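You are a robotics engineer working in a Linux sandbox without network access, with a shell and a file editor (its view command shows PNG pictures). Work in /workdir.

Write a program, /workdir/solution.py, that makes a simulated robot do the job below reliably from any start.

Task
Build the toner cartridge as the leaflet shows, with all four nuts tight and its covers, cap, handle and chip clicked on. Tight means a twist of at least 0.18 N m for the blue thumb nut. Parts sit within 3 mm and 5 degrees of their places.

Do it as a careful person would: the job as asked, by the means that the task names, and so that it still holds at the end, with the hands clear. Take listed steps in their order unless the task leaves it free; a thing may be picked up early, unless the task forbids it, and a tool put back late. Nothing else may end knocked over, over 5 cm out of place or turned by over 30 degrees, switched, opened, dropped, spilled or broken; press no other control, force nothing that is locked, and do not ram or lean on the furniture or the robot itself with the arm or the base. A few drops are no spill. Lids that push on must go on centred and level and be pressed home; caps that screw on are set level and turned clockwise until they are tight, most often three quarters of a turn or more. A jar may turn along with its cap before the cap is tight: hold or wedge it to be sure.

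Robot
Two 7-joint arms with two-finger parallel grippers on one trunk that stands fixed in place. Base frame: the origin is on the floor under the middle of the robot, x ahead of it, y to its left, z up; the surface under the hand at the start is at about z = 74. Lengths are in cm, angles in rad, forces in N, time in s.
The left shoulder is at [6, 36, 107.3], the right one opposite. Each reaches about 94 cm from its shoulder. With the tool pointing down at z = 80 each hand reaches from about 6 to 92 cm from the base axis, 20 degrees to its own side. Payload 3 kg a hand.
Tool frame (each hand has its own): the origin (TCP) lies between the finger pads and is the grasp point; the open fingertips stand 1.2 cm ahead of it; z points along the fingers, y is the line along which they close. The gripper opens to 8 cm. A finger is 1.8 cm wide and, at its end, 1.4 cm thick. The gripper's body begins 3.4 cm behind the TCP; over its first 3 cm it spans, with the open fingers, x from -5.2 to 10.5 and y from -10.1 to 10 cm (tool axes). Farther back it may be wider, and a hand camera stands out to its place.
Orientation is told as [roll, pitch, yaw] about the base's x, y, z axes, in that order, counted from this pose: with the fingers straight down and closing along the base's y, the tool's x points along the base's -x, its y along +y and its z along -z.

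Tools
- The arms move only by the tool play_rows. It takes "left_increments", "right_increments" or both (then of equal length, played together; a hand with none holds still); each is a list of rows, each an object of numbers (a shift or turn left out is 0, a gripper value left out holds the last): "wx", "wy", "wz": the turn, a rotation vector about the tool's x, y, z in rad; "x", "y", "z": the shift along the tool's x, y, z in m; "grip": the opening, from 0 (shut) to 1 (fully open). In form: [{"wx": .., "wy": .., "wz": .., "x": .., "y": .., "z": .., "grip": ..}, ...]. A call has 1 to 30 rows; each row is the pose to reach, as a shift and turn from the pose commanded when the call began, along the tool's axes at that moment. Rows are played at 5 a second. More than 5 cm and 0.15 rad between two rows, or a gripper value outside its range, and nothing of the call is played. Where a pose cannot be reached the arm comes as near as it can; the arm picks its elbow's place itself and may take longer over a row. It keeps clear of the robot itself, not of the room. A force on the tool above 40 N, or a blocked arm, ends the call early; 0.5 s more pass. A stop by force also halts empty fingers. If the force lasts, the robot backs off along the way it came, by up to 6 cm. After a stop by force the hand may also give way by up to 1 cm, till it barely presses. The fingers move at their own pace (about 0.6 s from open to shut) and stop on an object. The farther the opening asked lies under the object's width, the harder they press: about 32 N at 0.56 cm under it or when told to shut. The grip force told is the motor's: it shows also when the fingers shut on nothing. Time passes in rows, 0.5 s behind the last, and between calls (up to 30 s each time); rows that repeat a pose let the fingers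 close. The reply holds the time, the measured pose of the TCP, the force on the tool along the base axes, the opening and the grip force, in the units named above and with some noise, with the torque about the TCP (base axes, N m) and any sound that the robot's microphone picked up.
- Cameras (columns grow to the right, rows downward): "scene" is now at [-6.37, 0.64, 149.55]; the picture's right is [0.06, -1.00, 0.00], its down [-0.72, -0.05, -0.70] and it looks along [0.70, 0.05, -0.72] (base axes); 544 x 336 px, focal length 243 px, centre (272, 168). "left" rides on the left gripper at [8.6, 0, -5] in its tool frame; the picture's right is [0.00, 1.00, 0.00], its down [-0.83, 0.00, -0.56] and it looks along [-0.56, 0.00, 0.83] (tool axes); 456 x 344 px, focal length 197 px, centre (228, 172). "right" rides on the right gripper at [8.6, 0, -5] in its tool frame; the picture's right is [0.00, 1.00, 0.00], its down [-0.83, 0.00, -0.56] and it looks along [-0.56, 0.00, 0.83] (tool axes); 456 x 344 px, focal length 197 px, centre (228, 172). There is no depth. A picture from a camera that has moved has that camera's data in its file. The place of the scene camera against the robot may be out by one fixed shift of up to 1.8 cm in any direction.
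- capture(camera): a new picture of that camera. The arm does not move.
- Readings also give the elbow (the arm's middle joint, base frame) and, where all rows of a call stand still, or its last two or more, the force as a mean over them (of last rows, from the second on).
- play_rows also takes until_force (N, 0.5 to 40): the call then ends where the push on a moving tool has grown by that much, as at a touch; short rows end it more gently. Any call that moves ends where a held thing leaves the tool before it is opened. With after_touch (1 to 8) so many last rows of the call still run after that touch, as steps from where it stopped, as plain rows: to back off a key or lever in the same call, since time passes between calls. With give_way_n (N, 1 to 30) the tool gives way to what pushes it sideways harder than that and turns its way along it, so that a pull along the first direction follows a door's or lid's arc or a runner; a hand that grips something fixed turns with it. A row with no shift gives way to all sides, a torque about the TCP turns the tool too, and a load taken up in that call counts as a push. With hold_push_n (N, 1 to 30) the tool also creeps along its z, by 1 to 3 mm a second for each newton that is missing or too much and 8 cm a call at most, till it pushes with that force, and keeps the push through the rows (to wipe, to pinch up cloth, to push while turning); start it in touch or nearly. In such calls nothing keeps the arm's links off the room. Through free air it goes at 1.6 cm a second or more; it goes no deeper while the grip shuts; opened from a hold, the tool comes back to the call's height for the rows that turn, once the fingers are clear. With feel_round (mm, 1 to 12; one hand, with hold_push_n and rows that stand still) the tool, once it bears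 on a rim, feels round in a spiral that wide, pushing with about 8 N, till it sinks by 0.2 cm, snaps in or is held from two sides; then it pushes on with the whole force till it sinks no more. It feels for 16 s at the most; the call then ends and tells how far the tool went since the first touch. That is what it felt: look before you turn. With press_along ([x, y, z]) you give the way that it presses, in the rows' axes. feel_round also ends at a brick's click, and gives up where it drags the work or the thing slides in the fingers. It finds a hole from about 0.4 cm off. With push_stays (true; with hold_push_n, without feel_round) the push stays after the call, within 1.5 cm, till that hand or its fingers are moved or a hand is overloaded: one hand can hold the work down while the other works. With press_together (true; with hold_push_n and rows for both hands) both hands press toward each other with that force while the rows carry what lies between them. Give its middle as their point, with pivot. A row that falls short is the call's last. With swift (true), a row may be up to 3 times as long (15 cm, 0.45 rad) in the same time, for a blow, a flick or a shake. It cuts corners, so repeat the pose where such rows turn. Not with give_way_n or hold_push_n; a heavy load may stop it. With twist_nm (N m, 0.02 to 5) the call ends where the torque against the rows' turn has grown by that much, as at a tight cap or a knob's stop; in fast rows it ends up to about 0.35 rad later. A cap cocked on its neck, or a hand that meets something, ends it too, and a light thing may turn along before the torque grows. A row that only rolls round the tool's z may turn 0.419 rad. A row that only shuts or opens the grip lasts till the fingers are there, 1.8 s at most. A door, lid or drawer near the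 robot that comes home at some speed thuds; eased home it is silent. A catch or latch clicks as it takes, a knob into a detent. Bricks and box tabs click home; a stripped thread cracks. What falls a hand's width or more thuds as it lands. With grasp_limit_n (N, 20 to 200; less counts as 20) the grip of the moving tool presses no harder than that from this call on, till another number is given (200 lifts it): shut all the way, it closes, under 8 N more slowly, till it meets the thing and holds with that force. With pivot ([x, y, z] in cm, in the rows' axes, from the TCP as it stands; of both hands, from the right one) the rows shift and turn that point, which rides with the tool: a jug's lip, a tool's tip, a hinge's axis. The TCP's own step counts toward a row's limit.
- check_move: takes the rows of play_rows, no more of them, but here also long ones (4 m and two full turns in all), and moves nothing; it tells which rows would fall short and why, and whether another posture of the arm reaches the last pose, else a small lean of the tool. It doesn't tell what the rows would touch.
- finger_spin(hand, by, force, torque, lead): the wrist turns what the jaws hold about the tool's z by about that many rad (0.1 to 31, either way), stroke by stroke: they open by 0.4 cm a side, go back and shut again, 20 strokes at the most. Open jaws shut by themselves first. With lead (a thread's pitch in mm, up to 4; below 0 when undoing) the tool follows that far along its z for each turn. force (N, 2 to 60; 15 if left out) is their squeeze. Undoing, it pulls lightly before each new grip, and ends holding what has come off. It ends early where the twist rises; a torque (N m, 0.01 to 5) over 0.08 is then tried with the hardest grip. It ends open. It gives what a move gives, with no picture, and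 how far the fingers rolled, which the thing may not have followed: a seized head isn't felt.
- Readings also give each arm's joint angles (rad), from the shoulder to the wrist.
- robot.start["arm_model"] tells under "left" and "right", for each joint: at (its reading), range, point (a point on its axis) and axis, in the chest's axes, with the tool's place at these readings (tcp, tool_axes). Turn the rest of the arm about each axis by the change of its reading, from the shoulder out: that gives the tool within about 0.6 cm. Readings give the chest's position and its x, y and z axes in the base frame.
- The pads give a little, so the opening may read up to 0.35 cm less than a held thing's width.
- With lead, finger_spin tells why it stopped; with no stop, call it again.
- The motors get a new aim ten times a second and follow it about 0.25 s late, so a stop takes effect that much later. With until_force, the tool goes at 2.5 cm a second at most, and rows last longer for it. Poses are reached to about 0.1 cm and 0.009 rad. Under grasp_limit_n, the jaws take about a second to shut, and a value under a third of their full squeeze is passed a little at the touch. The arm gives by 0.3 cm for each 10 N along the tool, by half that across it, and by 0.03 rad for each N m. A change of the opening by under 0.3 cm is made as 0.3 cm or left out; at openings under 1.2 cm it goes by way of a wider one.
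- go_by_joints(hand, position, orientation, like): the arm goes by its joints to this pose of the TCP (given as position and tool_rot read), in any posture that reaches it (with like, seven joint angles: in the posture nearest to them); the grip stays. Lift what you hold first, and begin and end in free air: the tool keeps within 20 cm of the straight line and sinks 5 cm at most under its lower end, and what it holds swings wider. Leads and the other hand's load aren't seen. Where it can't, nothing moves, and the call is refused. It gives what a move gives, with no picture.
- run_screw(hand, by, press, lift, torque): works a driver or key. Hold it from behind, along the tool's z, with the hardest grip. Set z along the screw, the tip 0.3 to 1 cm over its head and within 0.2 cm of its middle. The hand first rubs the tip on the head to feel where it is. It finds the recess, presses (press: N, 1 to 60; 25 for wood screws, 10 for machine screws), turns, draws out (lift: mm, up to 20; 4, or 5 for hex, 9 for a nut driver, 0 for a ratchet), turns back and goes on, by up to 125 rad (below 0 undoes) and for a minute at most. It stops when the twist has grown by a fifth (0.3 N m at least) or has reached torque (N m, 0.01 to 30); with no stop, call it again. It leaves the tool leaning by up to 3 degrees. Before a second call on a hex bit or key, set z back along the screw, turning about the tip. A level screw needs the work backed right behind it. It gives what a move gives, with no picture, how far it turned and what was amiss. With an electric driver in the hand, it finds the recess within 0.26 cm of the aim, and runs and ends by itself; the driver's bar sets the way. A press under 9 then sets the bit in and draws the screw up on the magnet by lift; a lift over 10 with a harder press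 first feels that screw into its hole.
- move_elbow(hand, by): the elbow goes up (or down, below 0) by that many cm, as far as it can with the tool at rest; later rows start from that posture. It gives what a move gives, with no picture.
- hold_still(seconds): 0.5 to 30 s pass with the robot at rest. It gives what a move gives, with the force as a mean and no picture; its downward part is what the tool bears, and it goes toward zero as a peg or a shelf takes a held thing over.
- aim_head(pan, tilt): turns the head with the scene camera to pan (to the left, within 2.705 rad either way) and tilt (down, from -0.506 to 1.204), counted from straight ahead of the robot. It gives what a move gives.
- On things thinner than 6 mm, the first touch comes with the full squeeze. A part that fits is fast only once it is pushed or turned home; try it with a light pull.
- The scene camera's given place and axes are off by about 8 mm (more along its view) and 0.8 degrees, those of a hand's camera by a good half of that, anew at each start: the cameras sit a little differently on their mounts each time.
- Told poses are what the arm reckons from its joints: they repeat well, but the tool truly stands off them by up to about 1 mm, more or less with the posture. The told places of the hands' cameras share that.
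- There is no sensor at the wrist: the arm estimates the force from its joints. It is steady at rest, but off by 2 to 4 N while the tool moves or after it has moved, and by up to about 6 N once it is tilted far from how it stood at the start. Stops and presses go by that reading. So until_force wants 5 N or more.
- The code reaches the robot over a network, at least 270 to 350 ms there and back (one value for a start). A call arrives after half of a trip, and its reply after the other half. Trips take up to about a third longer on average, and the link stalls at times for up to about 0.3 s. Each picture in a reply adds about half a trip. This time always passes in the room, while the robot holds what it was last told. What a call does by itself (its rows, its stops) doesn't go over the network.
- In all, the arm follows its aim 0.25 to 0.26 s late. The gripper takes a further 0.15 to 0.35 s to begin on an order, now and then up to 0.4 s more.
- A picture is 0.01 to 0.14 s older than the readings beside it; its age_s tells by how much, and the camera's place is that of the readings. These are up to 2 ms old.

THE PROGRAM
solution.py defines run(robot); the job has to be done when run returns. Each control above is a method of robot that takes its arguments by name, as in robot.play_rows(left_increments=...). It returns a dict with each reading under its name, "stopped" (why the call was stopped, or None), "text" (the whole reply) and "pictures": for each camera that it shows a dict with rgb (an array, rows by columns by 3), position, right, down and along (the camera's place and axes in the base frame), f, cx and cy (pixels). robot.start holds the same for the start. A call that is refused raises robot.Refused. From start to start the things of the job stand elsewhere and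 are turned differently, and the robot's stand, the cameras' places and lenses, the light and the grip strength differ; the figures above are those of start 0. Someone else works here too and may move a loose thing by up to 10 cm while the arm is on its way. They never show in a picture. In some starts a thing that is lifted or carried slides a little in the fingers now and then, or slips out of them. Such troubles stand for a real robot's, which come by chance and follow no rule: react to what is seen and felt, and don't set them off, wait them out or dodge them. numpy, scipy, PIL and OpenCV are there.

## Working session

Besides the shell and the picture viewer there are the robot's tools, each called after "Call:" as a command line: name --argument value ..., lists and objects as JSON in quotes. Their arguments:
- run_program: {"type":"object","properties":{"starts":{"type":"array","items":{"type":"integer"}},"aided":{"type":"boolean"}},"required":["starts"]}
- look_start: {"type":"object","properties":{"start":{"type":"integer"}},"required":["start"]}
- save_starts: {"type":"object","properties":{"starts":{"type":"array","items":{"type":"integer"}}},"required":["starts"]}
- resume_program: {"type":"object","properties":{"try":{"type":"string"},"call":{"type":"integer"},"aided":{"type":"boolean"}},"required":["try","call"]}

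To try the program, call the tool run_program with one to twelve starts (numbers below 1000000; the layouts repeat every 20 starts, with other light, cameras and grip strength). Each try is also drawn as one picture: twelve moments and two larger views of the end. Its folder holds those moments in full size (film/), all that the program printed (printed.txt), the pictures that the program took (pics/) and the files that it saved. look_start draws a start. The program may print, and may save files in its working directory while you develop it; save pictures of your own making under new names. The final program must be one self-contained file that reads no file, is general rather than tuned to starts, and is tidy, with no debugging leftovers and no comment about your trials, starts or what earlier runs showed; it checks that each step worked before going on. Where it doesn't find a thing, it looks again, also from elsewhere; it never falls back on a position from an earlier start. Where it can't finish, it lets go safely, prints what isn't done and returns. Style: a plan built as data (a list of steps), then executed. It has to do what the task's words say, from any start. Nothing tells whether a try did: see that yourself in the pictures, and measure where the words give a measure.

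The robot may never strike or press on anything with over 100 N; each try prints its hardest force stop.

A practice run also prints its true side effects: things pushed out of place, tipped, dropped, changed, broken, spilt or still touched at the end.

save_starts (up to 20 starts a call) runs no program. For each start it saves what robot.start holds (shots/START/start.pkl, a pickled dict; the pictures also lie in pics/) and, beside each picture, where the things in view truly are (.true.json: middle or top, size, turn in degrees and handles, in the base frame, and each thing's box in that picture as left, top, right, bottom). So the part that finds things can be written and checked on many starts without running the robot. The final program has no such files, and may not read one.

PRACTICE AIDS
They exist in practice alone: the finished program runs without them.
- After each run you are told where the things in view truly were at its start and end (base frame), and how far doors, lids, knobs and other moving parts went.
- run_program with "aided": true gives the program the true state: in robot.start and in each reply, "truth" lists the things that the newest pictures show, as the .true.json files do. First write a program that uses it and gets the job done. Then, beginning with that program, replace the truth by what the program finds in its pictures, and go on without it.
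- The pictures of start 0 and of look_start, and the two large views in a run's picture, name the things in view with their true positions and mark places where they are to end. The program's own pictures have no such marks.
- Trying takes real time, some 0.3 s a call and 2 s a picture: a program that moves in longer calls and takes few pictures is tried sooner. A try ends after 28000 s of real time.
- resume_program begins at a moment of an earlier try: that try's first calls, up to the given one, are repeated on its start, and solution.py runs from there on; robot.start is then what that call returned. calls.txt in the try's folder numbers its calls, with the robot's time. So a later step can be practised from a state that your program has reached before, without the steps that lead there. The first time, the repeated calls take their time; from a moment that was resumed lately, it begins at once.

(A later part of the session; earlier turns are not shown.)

Call:
run_program --starts '[30,31,32,33,34,35,36,37,38,39]' --aided true

```text
start 30: the program ran to its end; ended at 47 s after 14 calls; force stops 0; side effects: none; picture: runs/020_start30/film.png
truly, at the start (base frame, cm): cartridge housing middle [72.0, 2.9, 76.9], turned -87.0 degrees; toner auger middle [64.6, 46.0, 76.6], turned -1.0 degrees; supply roller middle [64.6, 40.8, 76.6], turned -1.0 degrees; developer roller middle [64.5, 35.6, 76.6], turned -1.0 degrees; imaging drum middle [64.4, 30.2, 76.6], turned -1.0 degrees; charge roller middle [64.3, 25.0, 76.6], turned -1.0 degrees; metering bar middle [64.5, -34.4, 75.8], turned -6.0 degrees; bearing bar middle [55.9, -39.0, 75.9], turned -96.0 degrees; bearing bar middle [71.8, -40.9, 75.9], turned -96.0 degrees; hopper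 lid middle [66.2, -19.2, 76.3], turned -6.0 degrees; drum guard middle [73.0, -27.6, 76.5], turned 169.0 degrees; blue thumb nut middle [54.2, 17.3, 75.3], turned -41.0 degrees; blue thumb nut middle [48.1, 16.5, 74.8], turned 66.0 degrees; blue thumb nut middle [56.1, -3.7, 75.3], turned 50.0 degrees; blue thumb nut middle [51.9, 11.5, 75.3], turned 118.0 degrees; filler cap middle [49.1, -3.3, 75.3], turned -107.0 degrees
truly, at the end (base frame, cm): cartridge housing middle [72.0, 2.9, 76.9], turned -87.0 degrees; toner auger middle [64.6, 46.0, 76.6], turned -1.0 degrees; supply roller middle [64.6, 40.8, 76.6], turned -1.0 degrees; developer roller middle [64.5, 35.6, 76.6], turned -1.0 degrees; imaging drum middle [64.4, 30.2, 76.6], turned -1.0 degrees; charge roller middle [64.3, 25.0, 76.6], turned -1.0 degrees; metering bar middle [64.5, -34.4, 75.8], turned -6.0 degrees; bearing bar middle [55.9, -39.0, 75.9], turned -96.0 degrees; bearing bar middle [71.8, -40.9, 75.9], turned -96.0 degrees; hopper lid middle [66.2, -19.2, 76.3], turned -6.0 degrees; drum guard middle [73.0, -27.6, 76.5], turned 169.0 degrees; blue thumb nut middle [54.2, 17.3, 75.3], turned -41.0 degrees; blue thumb nut middle [48.1, 16.5, 74.8], turned 66.0 degrees; blue thumb nut middle [56.1, -3.7, 75.3], turned 50.0 degrees; blue thumb nut middle [51.9, 11.5, 75.3], turned 118.0 degrees; filler cap middle [49.1, -3.3, 75.3], turned -107.0 degrees
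END 25.2

start 31: the program ran to its end; ended at 48 s after 14 calls; force stops 0; side effects: none; picture: runs/020_start31/film.png
truly, at the start (base frame, cm): cartridge housing middle [74.7, 13.7, 76.9], turned -88.0 degrees; toner auger middle [63.5, 55.7, 76.6], turned 2.0 degrees; supply roller middle [63.7, 50.5, 76.6], turned 2.0 degrees; developer roller middle [63.9, 45.3, 76.6], turned 2.0 degrees; imaging drum middle [64.1, 39.9, 76.6], turned 2.0 degrees; charge roller middle [64.3, 34.7, 76.6], turned 2.0 degrees; metering bar middle [64.9, -22.5, 75.8], turned 0.0 degrees; bearing bar middle [56.9, -28.1, 75.9], turned -90.0 degrees; bearing bar middle [72.9, -28.1, 75.9], turned -90.0 degrees; hopper lid middle [64.9, -7.2, 76.3], turned 0.0 degrees; drum guard middle [64.9, -15.1, 76.5], turned 0.0 degrees; blue thumb nut middle [56.2, 25.1, 75.3], turned 30.0 degrees; blue thumb nut middle [57.4, 10.7, 75.3], turned -90.0 degrees; blue thumb nut middle [57.4, 16.7, 75.3], turned -90.0 degrees; blue thumb nut middle [57.4, 4.7, 75.3], turned -90.0 degrees; filler cap middle [56.5, -1.0, 75.1], turned 84.0 degrees
truly, at the end (base frame, cm): cartridge housing middle [74.7, 13.7, 76.9], turned -88.0 degrees; toner auger middle [63.5, 55.7, 76.6], turned 2.0 degrees; supply roller middle [63.7, 50.5, 76.6], turned 2.0 degrees; developer roller middle [63.9, 45.3, 76.6], turned 2.0 degrees; imaging drum middle [64.1, 39.9, 76.6], turned 2.0 degrees; charge roller middle [64.3, 34.7, 76.6], turned 2.0 degrees; metering bar middle [64.9, -22.5, 75.8], turned 0.0 degrees; bearing bar middle [56.9, -28.1, 75.9], turned -90.0 degrees; bearing bar middle [72.9, -28.1, 75.9], turned -90.0 degrees; hopper lid middle [64.9, -7.2, 76.3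], turned 0.0 degrees; drum guard middle [64.9, -15.1, 76.5], turned 0.0 degrees; blue thumb nut middle [56.2, 25.1, 75.3], turned 30.0 degrees; blue thumb nut middle [57.4, 10.7, 75.3], turned -90.0 degrees; blue thumb nut middle [57.4, 16.7, 75.3], turned -90.0 degrees; blue thumb nut middle [57.4, 4.7, 75.3], turned -90.0 degrees; filler cap middle [56.5, -1.0, 75.1], turned 84.0 degrees
END 25.8

start 32: the program ran to its end; ended at 46 s after 14 calls; force stops 0; side effects: none; picture: runs/020_start32/film.png
truly, at the start (base frame, cm): cartridge housing middle [74.7, 6.0, 76.9], turned -91.0 degrees; toner auger middle [62.9, 46.2, 76.6], turned 1.0 degrees; supply roller middle [63.0, 41.0, 76.6], turned 1.0 degrees; developer roller middle [63.1, 35.8, 76.6], turned 1.0 degrees; imaging drum middle [63.2, 30.4, 76.6], turned 1.0 degrees; charge roller middle [63.3, 25.2, 76.6], turned 1.0 degrees; metering bar middle [63.0, -35.1, 75.8], turned -2.0 degrees; bearing bar middle [54.9, -40.4, 75.9], turned -92.0 degrees; bearing bar middle [70.8, -41.0, 75.9], turned -92.0 degrees; hopper lid middle [63.6, -19.9, 76.3], turned -2.0 degrees; drum guard middle [63.3, -27.8, 76.5], turned -2.0 degrees; blue thumb nut middle [59.7, 3.4, 75.3], turned -162.0 degrees; blue thumb nut middle [48.1, 11.5, 74.8], turned 157.0 degrees; blue thumb nut middle [56.9, 18.6, 75.0], turned 105.0 degrees; blue thumb nut middle [57.4, -5.3, 75.3], turned -90.0 degrees; filler cap middle [48.0, -7.7, 75.1], turned -9.0 degrees
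truly, at the end (base frame, cm): cartridge housing middle [74.7, 6.0, 76.9], turned -91.0 degrees; toner auger middle [62.9, 46.2, 76.6], turned 1.0 degrees; supply roller middle [63.0, 41.0, 76.6], turned 1.0 degrees; developer roller middle [63.1, 35.8, 76.6], turned 1.0 degrees; imaging drum middle [63.2, 30.4, 76.6], turned 1.0 degrees; charge roller middle [63.3, 25.2, 76.6], turned 1.0 degrees; metering bar middle [63.0, -35.1, 75.8], turned -2.0 degrees; bearing bar middle [54.9, -40.4, 75.9], turned -92.0 degrees; bearing bar middle [70.8, -41.0, 75.9], turned -92.0 degrees; hopper lid middle [63.6, -19.9, 76.3], turned -2.0 degrees; drum guard middle [63.3, -27.8, 76.5], turned -2.0 degrees; blue thumb nut middle [59.7, 3.4, 75.3], turned -162.0 degrees; blue thumb nut middle [48.1, 11.5, 74.8], turned 157.0 degrees; blue thumb nut middle [56.9, 18.6, 75.0], turned 105.0 degrees; blue thumb nut middle [57.4, -5.3, 75.3], turned -90.0 degrees; filler cap middle [48.0, -7.7, 75.1], turned -9.0 degrees
END 25.4

start 33: the program ran to its end; ended at 45 s after 14 calls; force stops 0; side effects: none; picture: runs/020_start33/film.png
truly, at the start (base frame, cm): cartridge housing middle [73.2, 4.3, 76.9], turned -97.0 degrees; toner auger middle [64.2, 46.3, 76.6], turned 4.0 degrees; supply roller middle [64.6, 41.1, 76.6], turned 4.0 degrees; developer roller middle [65.0, 36.0, 76.6], turned 4.0 degrees; imaging drum middle [65.4, 30.6, 76.6], turned 4.0 degrees; charge roller middle [65.8, 25.4, 76.6], turned 4.0 degrees; metering bar middle [64.9, -32.5, 75.8], turned 0.0 degrees; bearing bar middle [56.9, -38.1, 75.9], turned -90.0 degrees; bearing bar middle [72.9, -38.1, 75.9], turned -90.0 degrees; hopper lid middle [64.9, -17.2,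 76.3], turned 0.0 degrees; drum guard middle [62.8, -24.5, 76.5], turned 179.0 degrees; blue thumb nut middle [55.7, 17.6, 75.3], turned -38.0 degrees; blue thumb nut middle [52.7, -3.2, 75.3], turned -152.0 degrees; blue thumb nut middle [57.4, 6.7, 75.3], turned -90.0 degrees; blue thumb nut middle [57.4, -5.3, 75.3], turned -90.0 degrees; filler cap middle [52.3, -9.8, 75.3], turned 166.0 degrees
truly, at the end (base frame, cm): cartridge housing middle [73.2, 4.3, 76.9], turned -97.0 degrees; toner auger middle [64.2, 46.3, 76.6], turned 4.0 degrees; supply roller middle [64.6, 41.1, 76.6], turned 4.0 degrees; developer roller middle [65.0, 36.0, 76.6], turned 4.0 degrees; imaging drum middle [65.4, 30.6, 76.6], turned 4.0 degrees; charge roller middle [65.8, 25.4, 76.6], turned 4.0 degrees; metering bar middle [64.9, -32.5, 75.8], turned 0.0 degrees; bearing bar middle [56.9, -38.1, 75.9], turned -90.0 degrees; bearing bar middle [72.9, -38.1, 75.9], turned -90.0 degrees; hopper lid middle [64.9, -17.2, 76.3], turned 0.0 degrees; drum guard middle [62.8, -24.5, 76.5], turned 179.0 degrees; blue thumb nut middle [55.7, 17.6, 75.3], turned -38.0 degrees; blue thumb nut middle [52.7, -3.2, 75.3], turned -152.0 degrees; blue thumb nut middle [57.4, 6.7, 75.3], turned -90.0 degrees; blue thumb nut middle [57.4, -5.3, 75.3], turned -90.0 degrees; filler cap middle [52.3, -9.8, 75.3], turned 166.0 degrees
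END 24.3

start 34: the program ran to its end; ended at 46 s after 14 calls; force stops 0; side effects: none; picture: runs/020_start34/film.png
truly, at the start (base frame, cm): cartridge housing middle [77.3, -1.7, 76.9], turned -91.0 degrees; toner auger middle [70.5, 41.0, 76.6], turned -1.0 degrees; supply roller middle [70.5, 35.8, 76.6], turned -1.0 degrees; developer roller middle [70.4, 30.6, 76.6], turned -1.0 degrees; imaging drum middle [70.3, 25.2, 76.6], turned -1.0 degrees; charge roller middle [70.3, 20.0, 76.6], turned -1.0 degrees; metering bar middle [68.9, -38.7, 75.8], turned -4.0 degrees; bearing bar middle [60.5, -43.7, 75.9], turned -94.0 degrees; bearing bar middle [76.5, -44.8, 75.9], turned -94.0 degrees; hopper lid middle [70.0, -23.4, 76.3], turned -4.0 degrees; drum guard middle [69.4, -31.3, 76.5], turned -4.0 degrees; blue thumb nut middle [60.5, 13.5, 75.0], turned -157.0 degrees; blue thumb nut middle [55.5, 10.0, 75.3], turned 120.0 degrees; blue thumb nut middle [61.4, 7.0, 75.3], turned -64.0 degrees; blue thumb nut middle [62.4, -10.3, 75.3], turned -90.0 degrees; filler cap middle [59.6, 1.0, 75.3], turned -143.0 degrees
truly, at the end (base frame, cm): cartridge housing middle [77.3, -1.7, 76.9], turned -91.0 degrees; toner auger middle [70.5, 41.0, 76.6], turned -1.0 degrees; supply roller middle [70.5, 35.8, 76.6], turned -1.0 degrees; developer roller middle [70.4, 30.6, 76.6], turned -1.0 degrees; imaging drum middle [70.3, 25.2, 76.6], turned -1.0 degrees; charge roller middle [70.3, 20.0, 76.6], turned -1.0 degrees; metering bar middle [68.9, -38.7, 75.8], turned -4.0 degrees; bearing bar middle [60.5, -43.7, 75.9], turned -94.0 degrees; bearing bar middle [76.5, -44.8, 75.9], turned -94.0 degrees; hopper lid middle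 [70.0, -23.4, 76.3], turned -4.0 degrees; drum guard middle [69.4, -31.3, 76.5], turned -4.0 degrees; blue thumb nut middle [60.5, 13.5, 75.0], turned -157.0 degrees; blue thumb nut middle [55.5, 10.0, 75.3], turned 120.0 degrees; blue thumb nut middle [61.4, 7.0, 75.3], turned -64.0 degrees; blue thumb nut middle [62.4, -10.3, 75.3], turned -90.0 degrees; filler cap middle [59.6, 1.0, 75.3], turned -143.0 degrees
END 25.4

start 35: the program ran to its end; ended at 46 s after 14 calls; force stops 0; side effects: none; picture: runs/020_start35/film.png
truly, at the start (base frame, cm): cartridge housing middle [71.9, 5.5, 76.9], turned -88.0 degrees; toner auger middle [65.7, 45.8, 76.6], turned 1.0 degrees; supply roller middle [65.8, 40.6, 76.6], turned 1.0 degrees; developer roller middle [65.9, 35.4, 76.6], turned 1.0 degrees; imaging drum middle [66.1, 30.0, 76.6], turned 1.0 degrees; charge roller middle [66.2, 24.8, 76.6], turned 1.0 degrees; metering bar middle [64.8, -35.4, 75.8], turned 5.0 degrees; bearing bar middle [57.2, -41.7, 75.9], turned -85.0 degrees; bearing bar middle [73.2, -40.3, 75.9], turned -85.0 degrees; hopper lid middle [63.5, -20.2, 76.3], turned 5.0 degrees; drum guard middle [64.2, -28.1, 76.5], turned 5.0 degrees; blue thumb nut middle [53.3, 17.3, 75.3], turned 167.0 degrees; blue thumb nut middle [51.6, -9.9, 75.3], turned 92.0 degrees; blue thumb nut middle [55.4, 12.7, 75.3], turned 63.0 degrees; blue thumb nut middle [56.3, -7.3, 75.3], turned -174.0 degrees; filler cap middle [49.1, -4.8, 75.3], turned 80.0 degrees
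truly, at the end (base frame, cm): cartridge housing middle [71.9, 5.5, 76.9], turned -88.0 degrees; toner auger middle [65.7, 45.8, 76.6], turned 1.0 degrees; supply roller middle [65.8, 40.6, 76.6], turned 1.0 degrees; developer roller middle [65.9, 35.4, 76.6], turned 1.0 degrees; imaging drum middle [66.1, 30.0, 76.6], turned 1.0 degrees; charge roller middle [66.2, 24.8, 76.6], turned 1.0 degrees; metering bar middle [64.8, -35.4, 75.8], turned 5.0 degrees; bearing bar middle [57.2, -41.7, 75.9], turned -85.0 degrees; bearing bar middle [73.2, -40.3, 75.9], turned -85.0 degrees; hopper lid middle [63.5, -20.2, 76.3], turned 5.0 degrees; drum guard middle [64.2, -28.1, 76.5], turned 5.0 degrees; blue thumb nut middle [53.3, 17.3, 75.3], turned 167.0 degrees; blue thumb nut middle [51.6, -9.9, 75.3], turned 92.0 degrees; blue thumb nut middle [55.4, 12.7, 75.3], turned 63.0 degrees; blue thumb nut middle [56.3, -7.3, 75.3], turned -174.0 degrees; filler cap middle [49.1, -4.8, 75.3], turned 80.0 degrees
END 24.5

start 36: the program ran to its end; ended at 47 s after 14 calls; force stops 0; side effects: none; picture: runs/020_start36/film.png
truly, at the start (base frame, cm): cartridge housing middle [74.5, -1.5, 76.9], turned -88.0 degrees; toner auger middle [64.7, 41.0, 76.6], turned -1.0 degrees; supply roller middle [64.6, 35.8, 76.6], turned -1.0 degrees; developer roller middle [64.6, 30.6, 76.6], turned -1.0 degrees; imaging drum middle [64.5, 25.2, 76.6], turned -1.0 degrees; charge roller middle [64.4, 20.0, 76.6], turned -1.0 degrees; metering bar middle [62.9, -38.5, 75.8], turned -2.0 degrees; bearing bar middle [54.8, -43.9, 75.9], turned -92.0 degrees; bearing bar middle [70.8, -44.3, 75.9], turned -92.0 degrees; hopper lid middle [63.3, -23.3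, 76.3], turned -2.0 degrees; drum guard middle [63.1, -31.2, 76.5], turned -2.0 degrees; blue thumb nut middle [56.7, 8.7, 75.3], turned -89.0 degrees; blue thumb nut middle [46.3, 4.9, 75.3], turned 99.0 degrees; blue thumb nut middle [55.3, 1.3, 75.3], turned 57.0 degrees; blue thumb nut middle [47.8, -11.0, 75.0], turned -164.0 degrees; filler cap middle [53.4, -14.3, 75.3], turned 106.0 degrees
truly, at the end (base frame, cm): cartridge housing middle [74.5, -1.5, 76.9], turned -88.0 degrees; toner auger middle [64.7, 41.0, 76.6], turned -1.0 degrees; supply roller middle [64.6, 35.8, 76.6], turned -1.0 degrees; developer roller middle [64.6, 30.6, 76.6], turned -1.0 degrees; imaging drum middle [64.5, 25.2, 76.6], turned -1.0 degrees; charge roller middle [64.4, 20.0, 76.6], turned -1.0 degrees; metering bar middle [62.9, -38.5, 75.8], turned -2.0 degrees; bearing bar middle [54.8, -43.9, 75.9], turned -92.0 degrees; bearing bar middle [70.8, -44.3, 75.9], turned -92.0 degrees; hopper lid middle [63.3, -23.3, 76.3], turned -2.0 degrees; drum guard middle [63.1, -31.2, 76.5], turned -2.0 degrees; blue thumb nut middle [56.7, 8.7, 75.3], turned -89.0 degrees; blue thumb nut middle [46.3, 4.9, 75.3], turned 99.0 degrees; blue thumb nut middle [55.3, 1.3, 75.3], turned 57.0 degrees; blue thumb nut middle [47.8, -11.0, 75.0], turned -164.0 degrees; filler cap middle [53.4, -14.3, 75.3], turned 106.0 degrees
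END 25.2

start 37: the program crashed; ended at 35 s after 16 calls; force stops 0; side effects: none; picture: runs/020_start37/film.png
truly, at the start (base frame, cm): cartridge housing middle [71.7, 1.8, 76.9], turned -89.0 degrees; toner auger middle [64.8, 45.8, 76.6], turned -2.0 degrees; supply roller middle [64.6, 40.6, 76.6], turned -2.0 degrees; developer roller middle [64.4, 35.4, 76.6], turned -2.0 degrees; imaging drum middle [64.2, 30.0, 76.6], turned -2.0 degrees; charge roller middle [64.0, 24.8, 76.6], turned -2.0 degrees; metering bar middle [64.6, -34.3, 75.8], turned 0.0 degrees; bearing bar middle [56.5, -39.9, 75.9], turned -90.0 degrees; bearing bar middle [72.5, -40.0, 75.9], turned -90.0 degrees; hopper lid middle [64.7, -19.1, 76.3], turned 0.0 degrees; drum guard middle [64.6, -27.0, 76.5], turned 0.0 degrees; blue thumb nut middle [52.9, 18.6, 75.0], turned 112.0 degrees; blue thumb nut middle [48.0, 13.4, 74.8], turned -163.0 degrees; blue thumb nut middle [57.4, 6.7, 75.3], turned -90.0 degrees; blue thumb nut middle [57.4, -5.3, 75.3], turned -90.0 degrees; filler cap middle [50.8, -1.1, 75.3], turned -118.0 degrees
truly, at the end (base frame, cm): cartridge housing middle [71.7, 1.8, 76.9], turned -89.0 degrees; toner auger middle [64.8, 45.8, 76.6], turned -2.0 degrees; supply roller middle [64.6, 40.6, 76.6], turned -2.0 degrees; developer roller middle [64.4, 35.4, 76.6], turned -2.0 degrees; imaging drum middle [64.2, 30.0, 76.6], turned -2.0 degrees; charge roller middle [64.0, 24.8, 76.6], turned -2.0 degrees; metering bar middle [64.6, -34.3, 75.8], turned 0.0 degrees; bearing bar middle [56.5, -39.9, 75.9], turned -90.0 degrees; bearing bar middle [72.5, -40.0, 75.9], turned -90.0 degrees; hopper lid middle [64.7, -19.1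, 76.3], turned 0.0 degrees; drum guard middle [64.6, -27.0, 76.5], turned 0.0 degrees; blue thumb nut middle [52.9, 18.6, 75.0], turned 112.0 degrees; blue thumb nut middle [48.0, 13.4, 74.8], turned -163.0 degrees; blue thumb nut middle [57.4, 6.7, 75.3], turned -90.0 degrees; blue thumb nut middle [57.4, -5.3, 75.3], turned -90.0 degrees; filler cap middle [50.8, -1.1, 75.3], turned -118.0 degrees
STOP 0 find the parts the left arm did not get there (fell short)
Traceback (most recent call last):
  File "solution.py", line 2110, in run
    if done==0: _R.log('; '.join(f'{b.name} {b.merit:.2f} {_err(b)}' for b in world.bodies),'leaflet',_r(world.standing['leaflet'].frame[:3,3]))
                                                                                                         ~~~~~~~~~~~~~~^^^^^^^^^^^
KeyError: 'leaflet'

start 38: the program ran to its end; ended at 47 s after 14 calls; force stops 0; side effects: none; picture: runs/020_start38/film.png
truly, at the start (base frame, cm): cartridge housing middle [74.8, 9.5, 76.9], turned -91.0 degrees; toner auger middle [64.9, 50.1, 76.6], turned 0.0 degrees; supply roller middle [64.9, 44.9, 76.6], turned 0.0 degrees; developer roller middle [64.9, 39.7, 76.6], turned 0.0 degrees; imaging drum middle [64.9, 34.3, 76.6], turned 0.0 degrees; charge roller middle [64.9, 29.1, 76.6], turned 0.0 degrees; metering bar middle [64.3, -30.0, 75.8], turned 1.0 degrees; bearing bar middle [56.4, -35.8, 75.9], turned -89.0 degrees; bearing bar middle [72.4, -35.4, 75.9], turned -89.0 degrees; hopper lid middle [63.9, -14.8, 76.3], turned 1.0 degrees; drum guard middle [64.1, -22.7, 76.5], turned 1.0 degrees; blue thumb nut middle [57.1, 17.5, 75.3], turned -91.0 degrees; blue thumb nut middle [55.9, 10.2, 75.3], turned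 -30.0 degrees; blue thumb nut middle [49.0, 1.6, 75.3], turned -48.0 degrees; blue thumb nut middle [54.3, 1.7, 75.3], turned 123.0 degrees; filler cap middle [51.6, -5.4, 75.3], turned 110.0 degrees
truly, at the end (base frame, cm): cartridge housing middle [74.8, 9.5, 76.9], turned -91.0 degrees; toner auger middle [64.9, 50.1, 76.6], turned 0.0 degrees; supply roller middle [64.9, 44.9, 76.6], turned 0.0 degrees; developer roller middle [64.9, 39.7, 76.6], turned 0.0 degrees; imaging drum middle [64.9, 34.3, 76.6], turned 0.0 degrees; charge roller middle [64.9, 29.1, 76.6], turned 0.0 degrees; metering bar middle [64.3, -30.0, 75.8], turned 1.0 degrees; bearing bar middle [56.4, -35.8, 75.9], turned -89.0 degrees; bearing bar middle [72.4, -35.4, 75.9], turned -89.0 degrees; hopper lid middle [63.9, -14.8, 76.3], turned 1.0 degrees; drum guard middle [64.1, -22.7, 76.5], turned 1.0 degrees; blue thumb nut middle [57.1, 17.5, 75.3], turned -91.0 degrees; blue thumb nut middle [55.9, 10.2, 75.3], turned -30.0 degrees; blue thumb nut middle [49.0, 1.6, 75.3], turned -48.0 degrees; blue thumb nut middle [54.3, 1.7, 75.3], turned 123.0 degrees; filler cap middle [51.6, -5.4, 75.3], turned 110.0 degrees
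END 25.6

start 39: the program ran to its end; ended at 47 s after 14 calls; force stops 0; side effects: none; picture: runs/020_start39/film.png
truly, at the start (base frame, cm): cartridge housing middle [71.8, 0.6, 76.9], turned -92.0 degrees; toner auger middle [66.6, 46.4, 76.6], turned -1.0 degrees; supply roller middle [66.5, 41.2, 76.6], turned -1.0 degrees; developer roller middle [66.4, 36.0, 76.6], turned -1.0 degrees; imaging drum middle [66.4, 30.6, 76.6], turned -1.0 degrees; charge roller middle [66.3, 25.4, 76.6], turned -1.0 degrees; metering bar middle [66.0, -34.8, 75.8], turned -3.0 degrees; bearing bar middle [57.7, -40.0, 75.9], turned -93.0 degrees; bearing bar middle [73.6, -40.9, 75.9], turned -93.0 degrees; hopper lid middle [66.8, -19.6, 76.3], turned -3.0 degrees; drum guard middle [66.4, -27.5, 76.5], turned -3.0 degrees; blue thumb nut middle [57.4, 12.7, 75.3], turned -90.0 degrees; blue thumb nut middle [56.3, -4.0, 75.3], turned -171.0 degrees; blue thumb nut middle [57.4, 6.7, 75.3], turned -90.0 degrees; blue thumb nut middle [53.1, -9.9, 75.3], turned 77.0 degrees; filler cap middle [48.2, -8.9, 75.1], turned 144.0 degrees
truly, at the end (base frame, cm): cartridge housing middle [71.8, 0.6, 76.9], turned -92.0 degrees; toner auger middle [66.6, 46.4, 76.6], turned -1.0 degrees; supply roller middle [66.5, 41.2, 76.6], turned -1.0 degrees; developer roller middle [66.4, 36.0, 76.6], turned -1.0 degrees; imaging drum middle [66.4, 30.6, 76.6], turned -1.0 degrees; charge roller middle [66.3, 25.4, 76.6], turned -1.0 degrees; metering bar middle [66.0, -34.8, 75.8], turned -3.0 degrees; bearing bar middle [57.7, -40.0, 75.9], turned -93.0 degrees; bearing bar middle [73.6, -40.9, 75.9], turned -93.0 degrees; hopper lid middle [66.8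, -19.6, 76.3], turned -3.0 degrees; drum guard middle [66.4, -27.5, 76.5], turned -3.0 degrees; blue thumb nut middle [57.4, 12.7, 75.3], turned -90.0 degrees; blue thumb nut middle [56.3, -4.0, 75.3], turned -171.0 degrees; blue thumb nut middle [57.4, 6.7, 75.3], turned -90.0 degrees; blue thumb nut middle [53.1, -9.9, 75.3], turned 77.0 degrees; filler cap middle [48.2, -8.9, 75.1], turned 144.0 degrees
END 24.0
```

```bash
cd /workdir && ls && wc -l src/*
```

```text
ba.py
build.py
cal203.pkl
dbg.py
dev.py
dims1.py
dims2.py
dims3.py
dims4.py
dims5.py
dims6.py
dry.py
ed.py
ev.py
g.py
lg.sh
lib0.py
m.py
off.py
old
only.sh
pal.py
pics
resume.py
runs
shots
solution.py
src
start0
t1.py
t2.py
t3.py
t4.py
t5.py
t6.py
v
views1.py
x1.py
x2.py
x3.py
x4.py
x5.py
x6.py
xlib.py
  302 src/10_geometry.py
  140 src/20_shapes.py
  212 src/30_fit.py
  153 src/40_kinds.py
  113 src/45_search.py
  151 src/50_arms.py
  243 src/60_world.py
  200 src/70_planning.py
   78 src/80_survey.py
  345 src/85_skills.py
   63 src/90_plan.py
 2000 total
```

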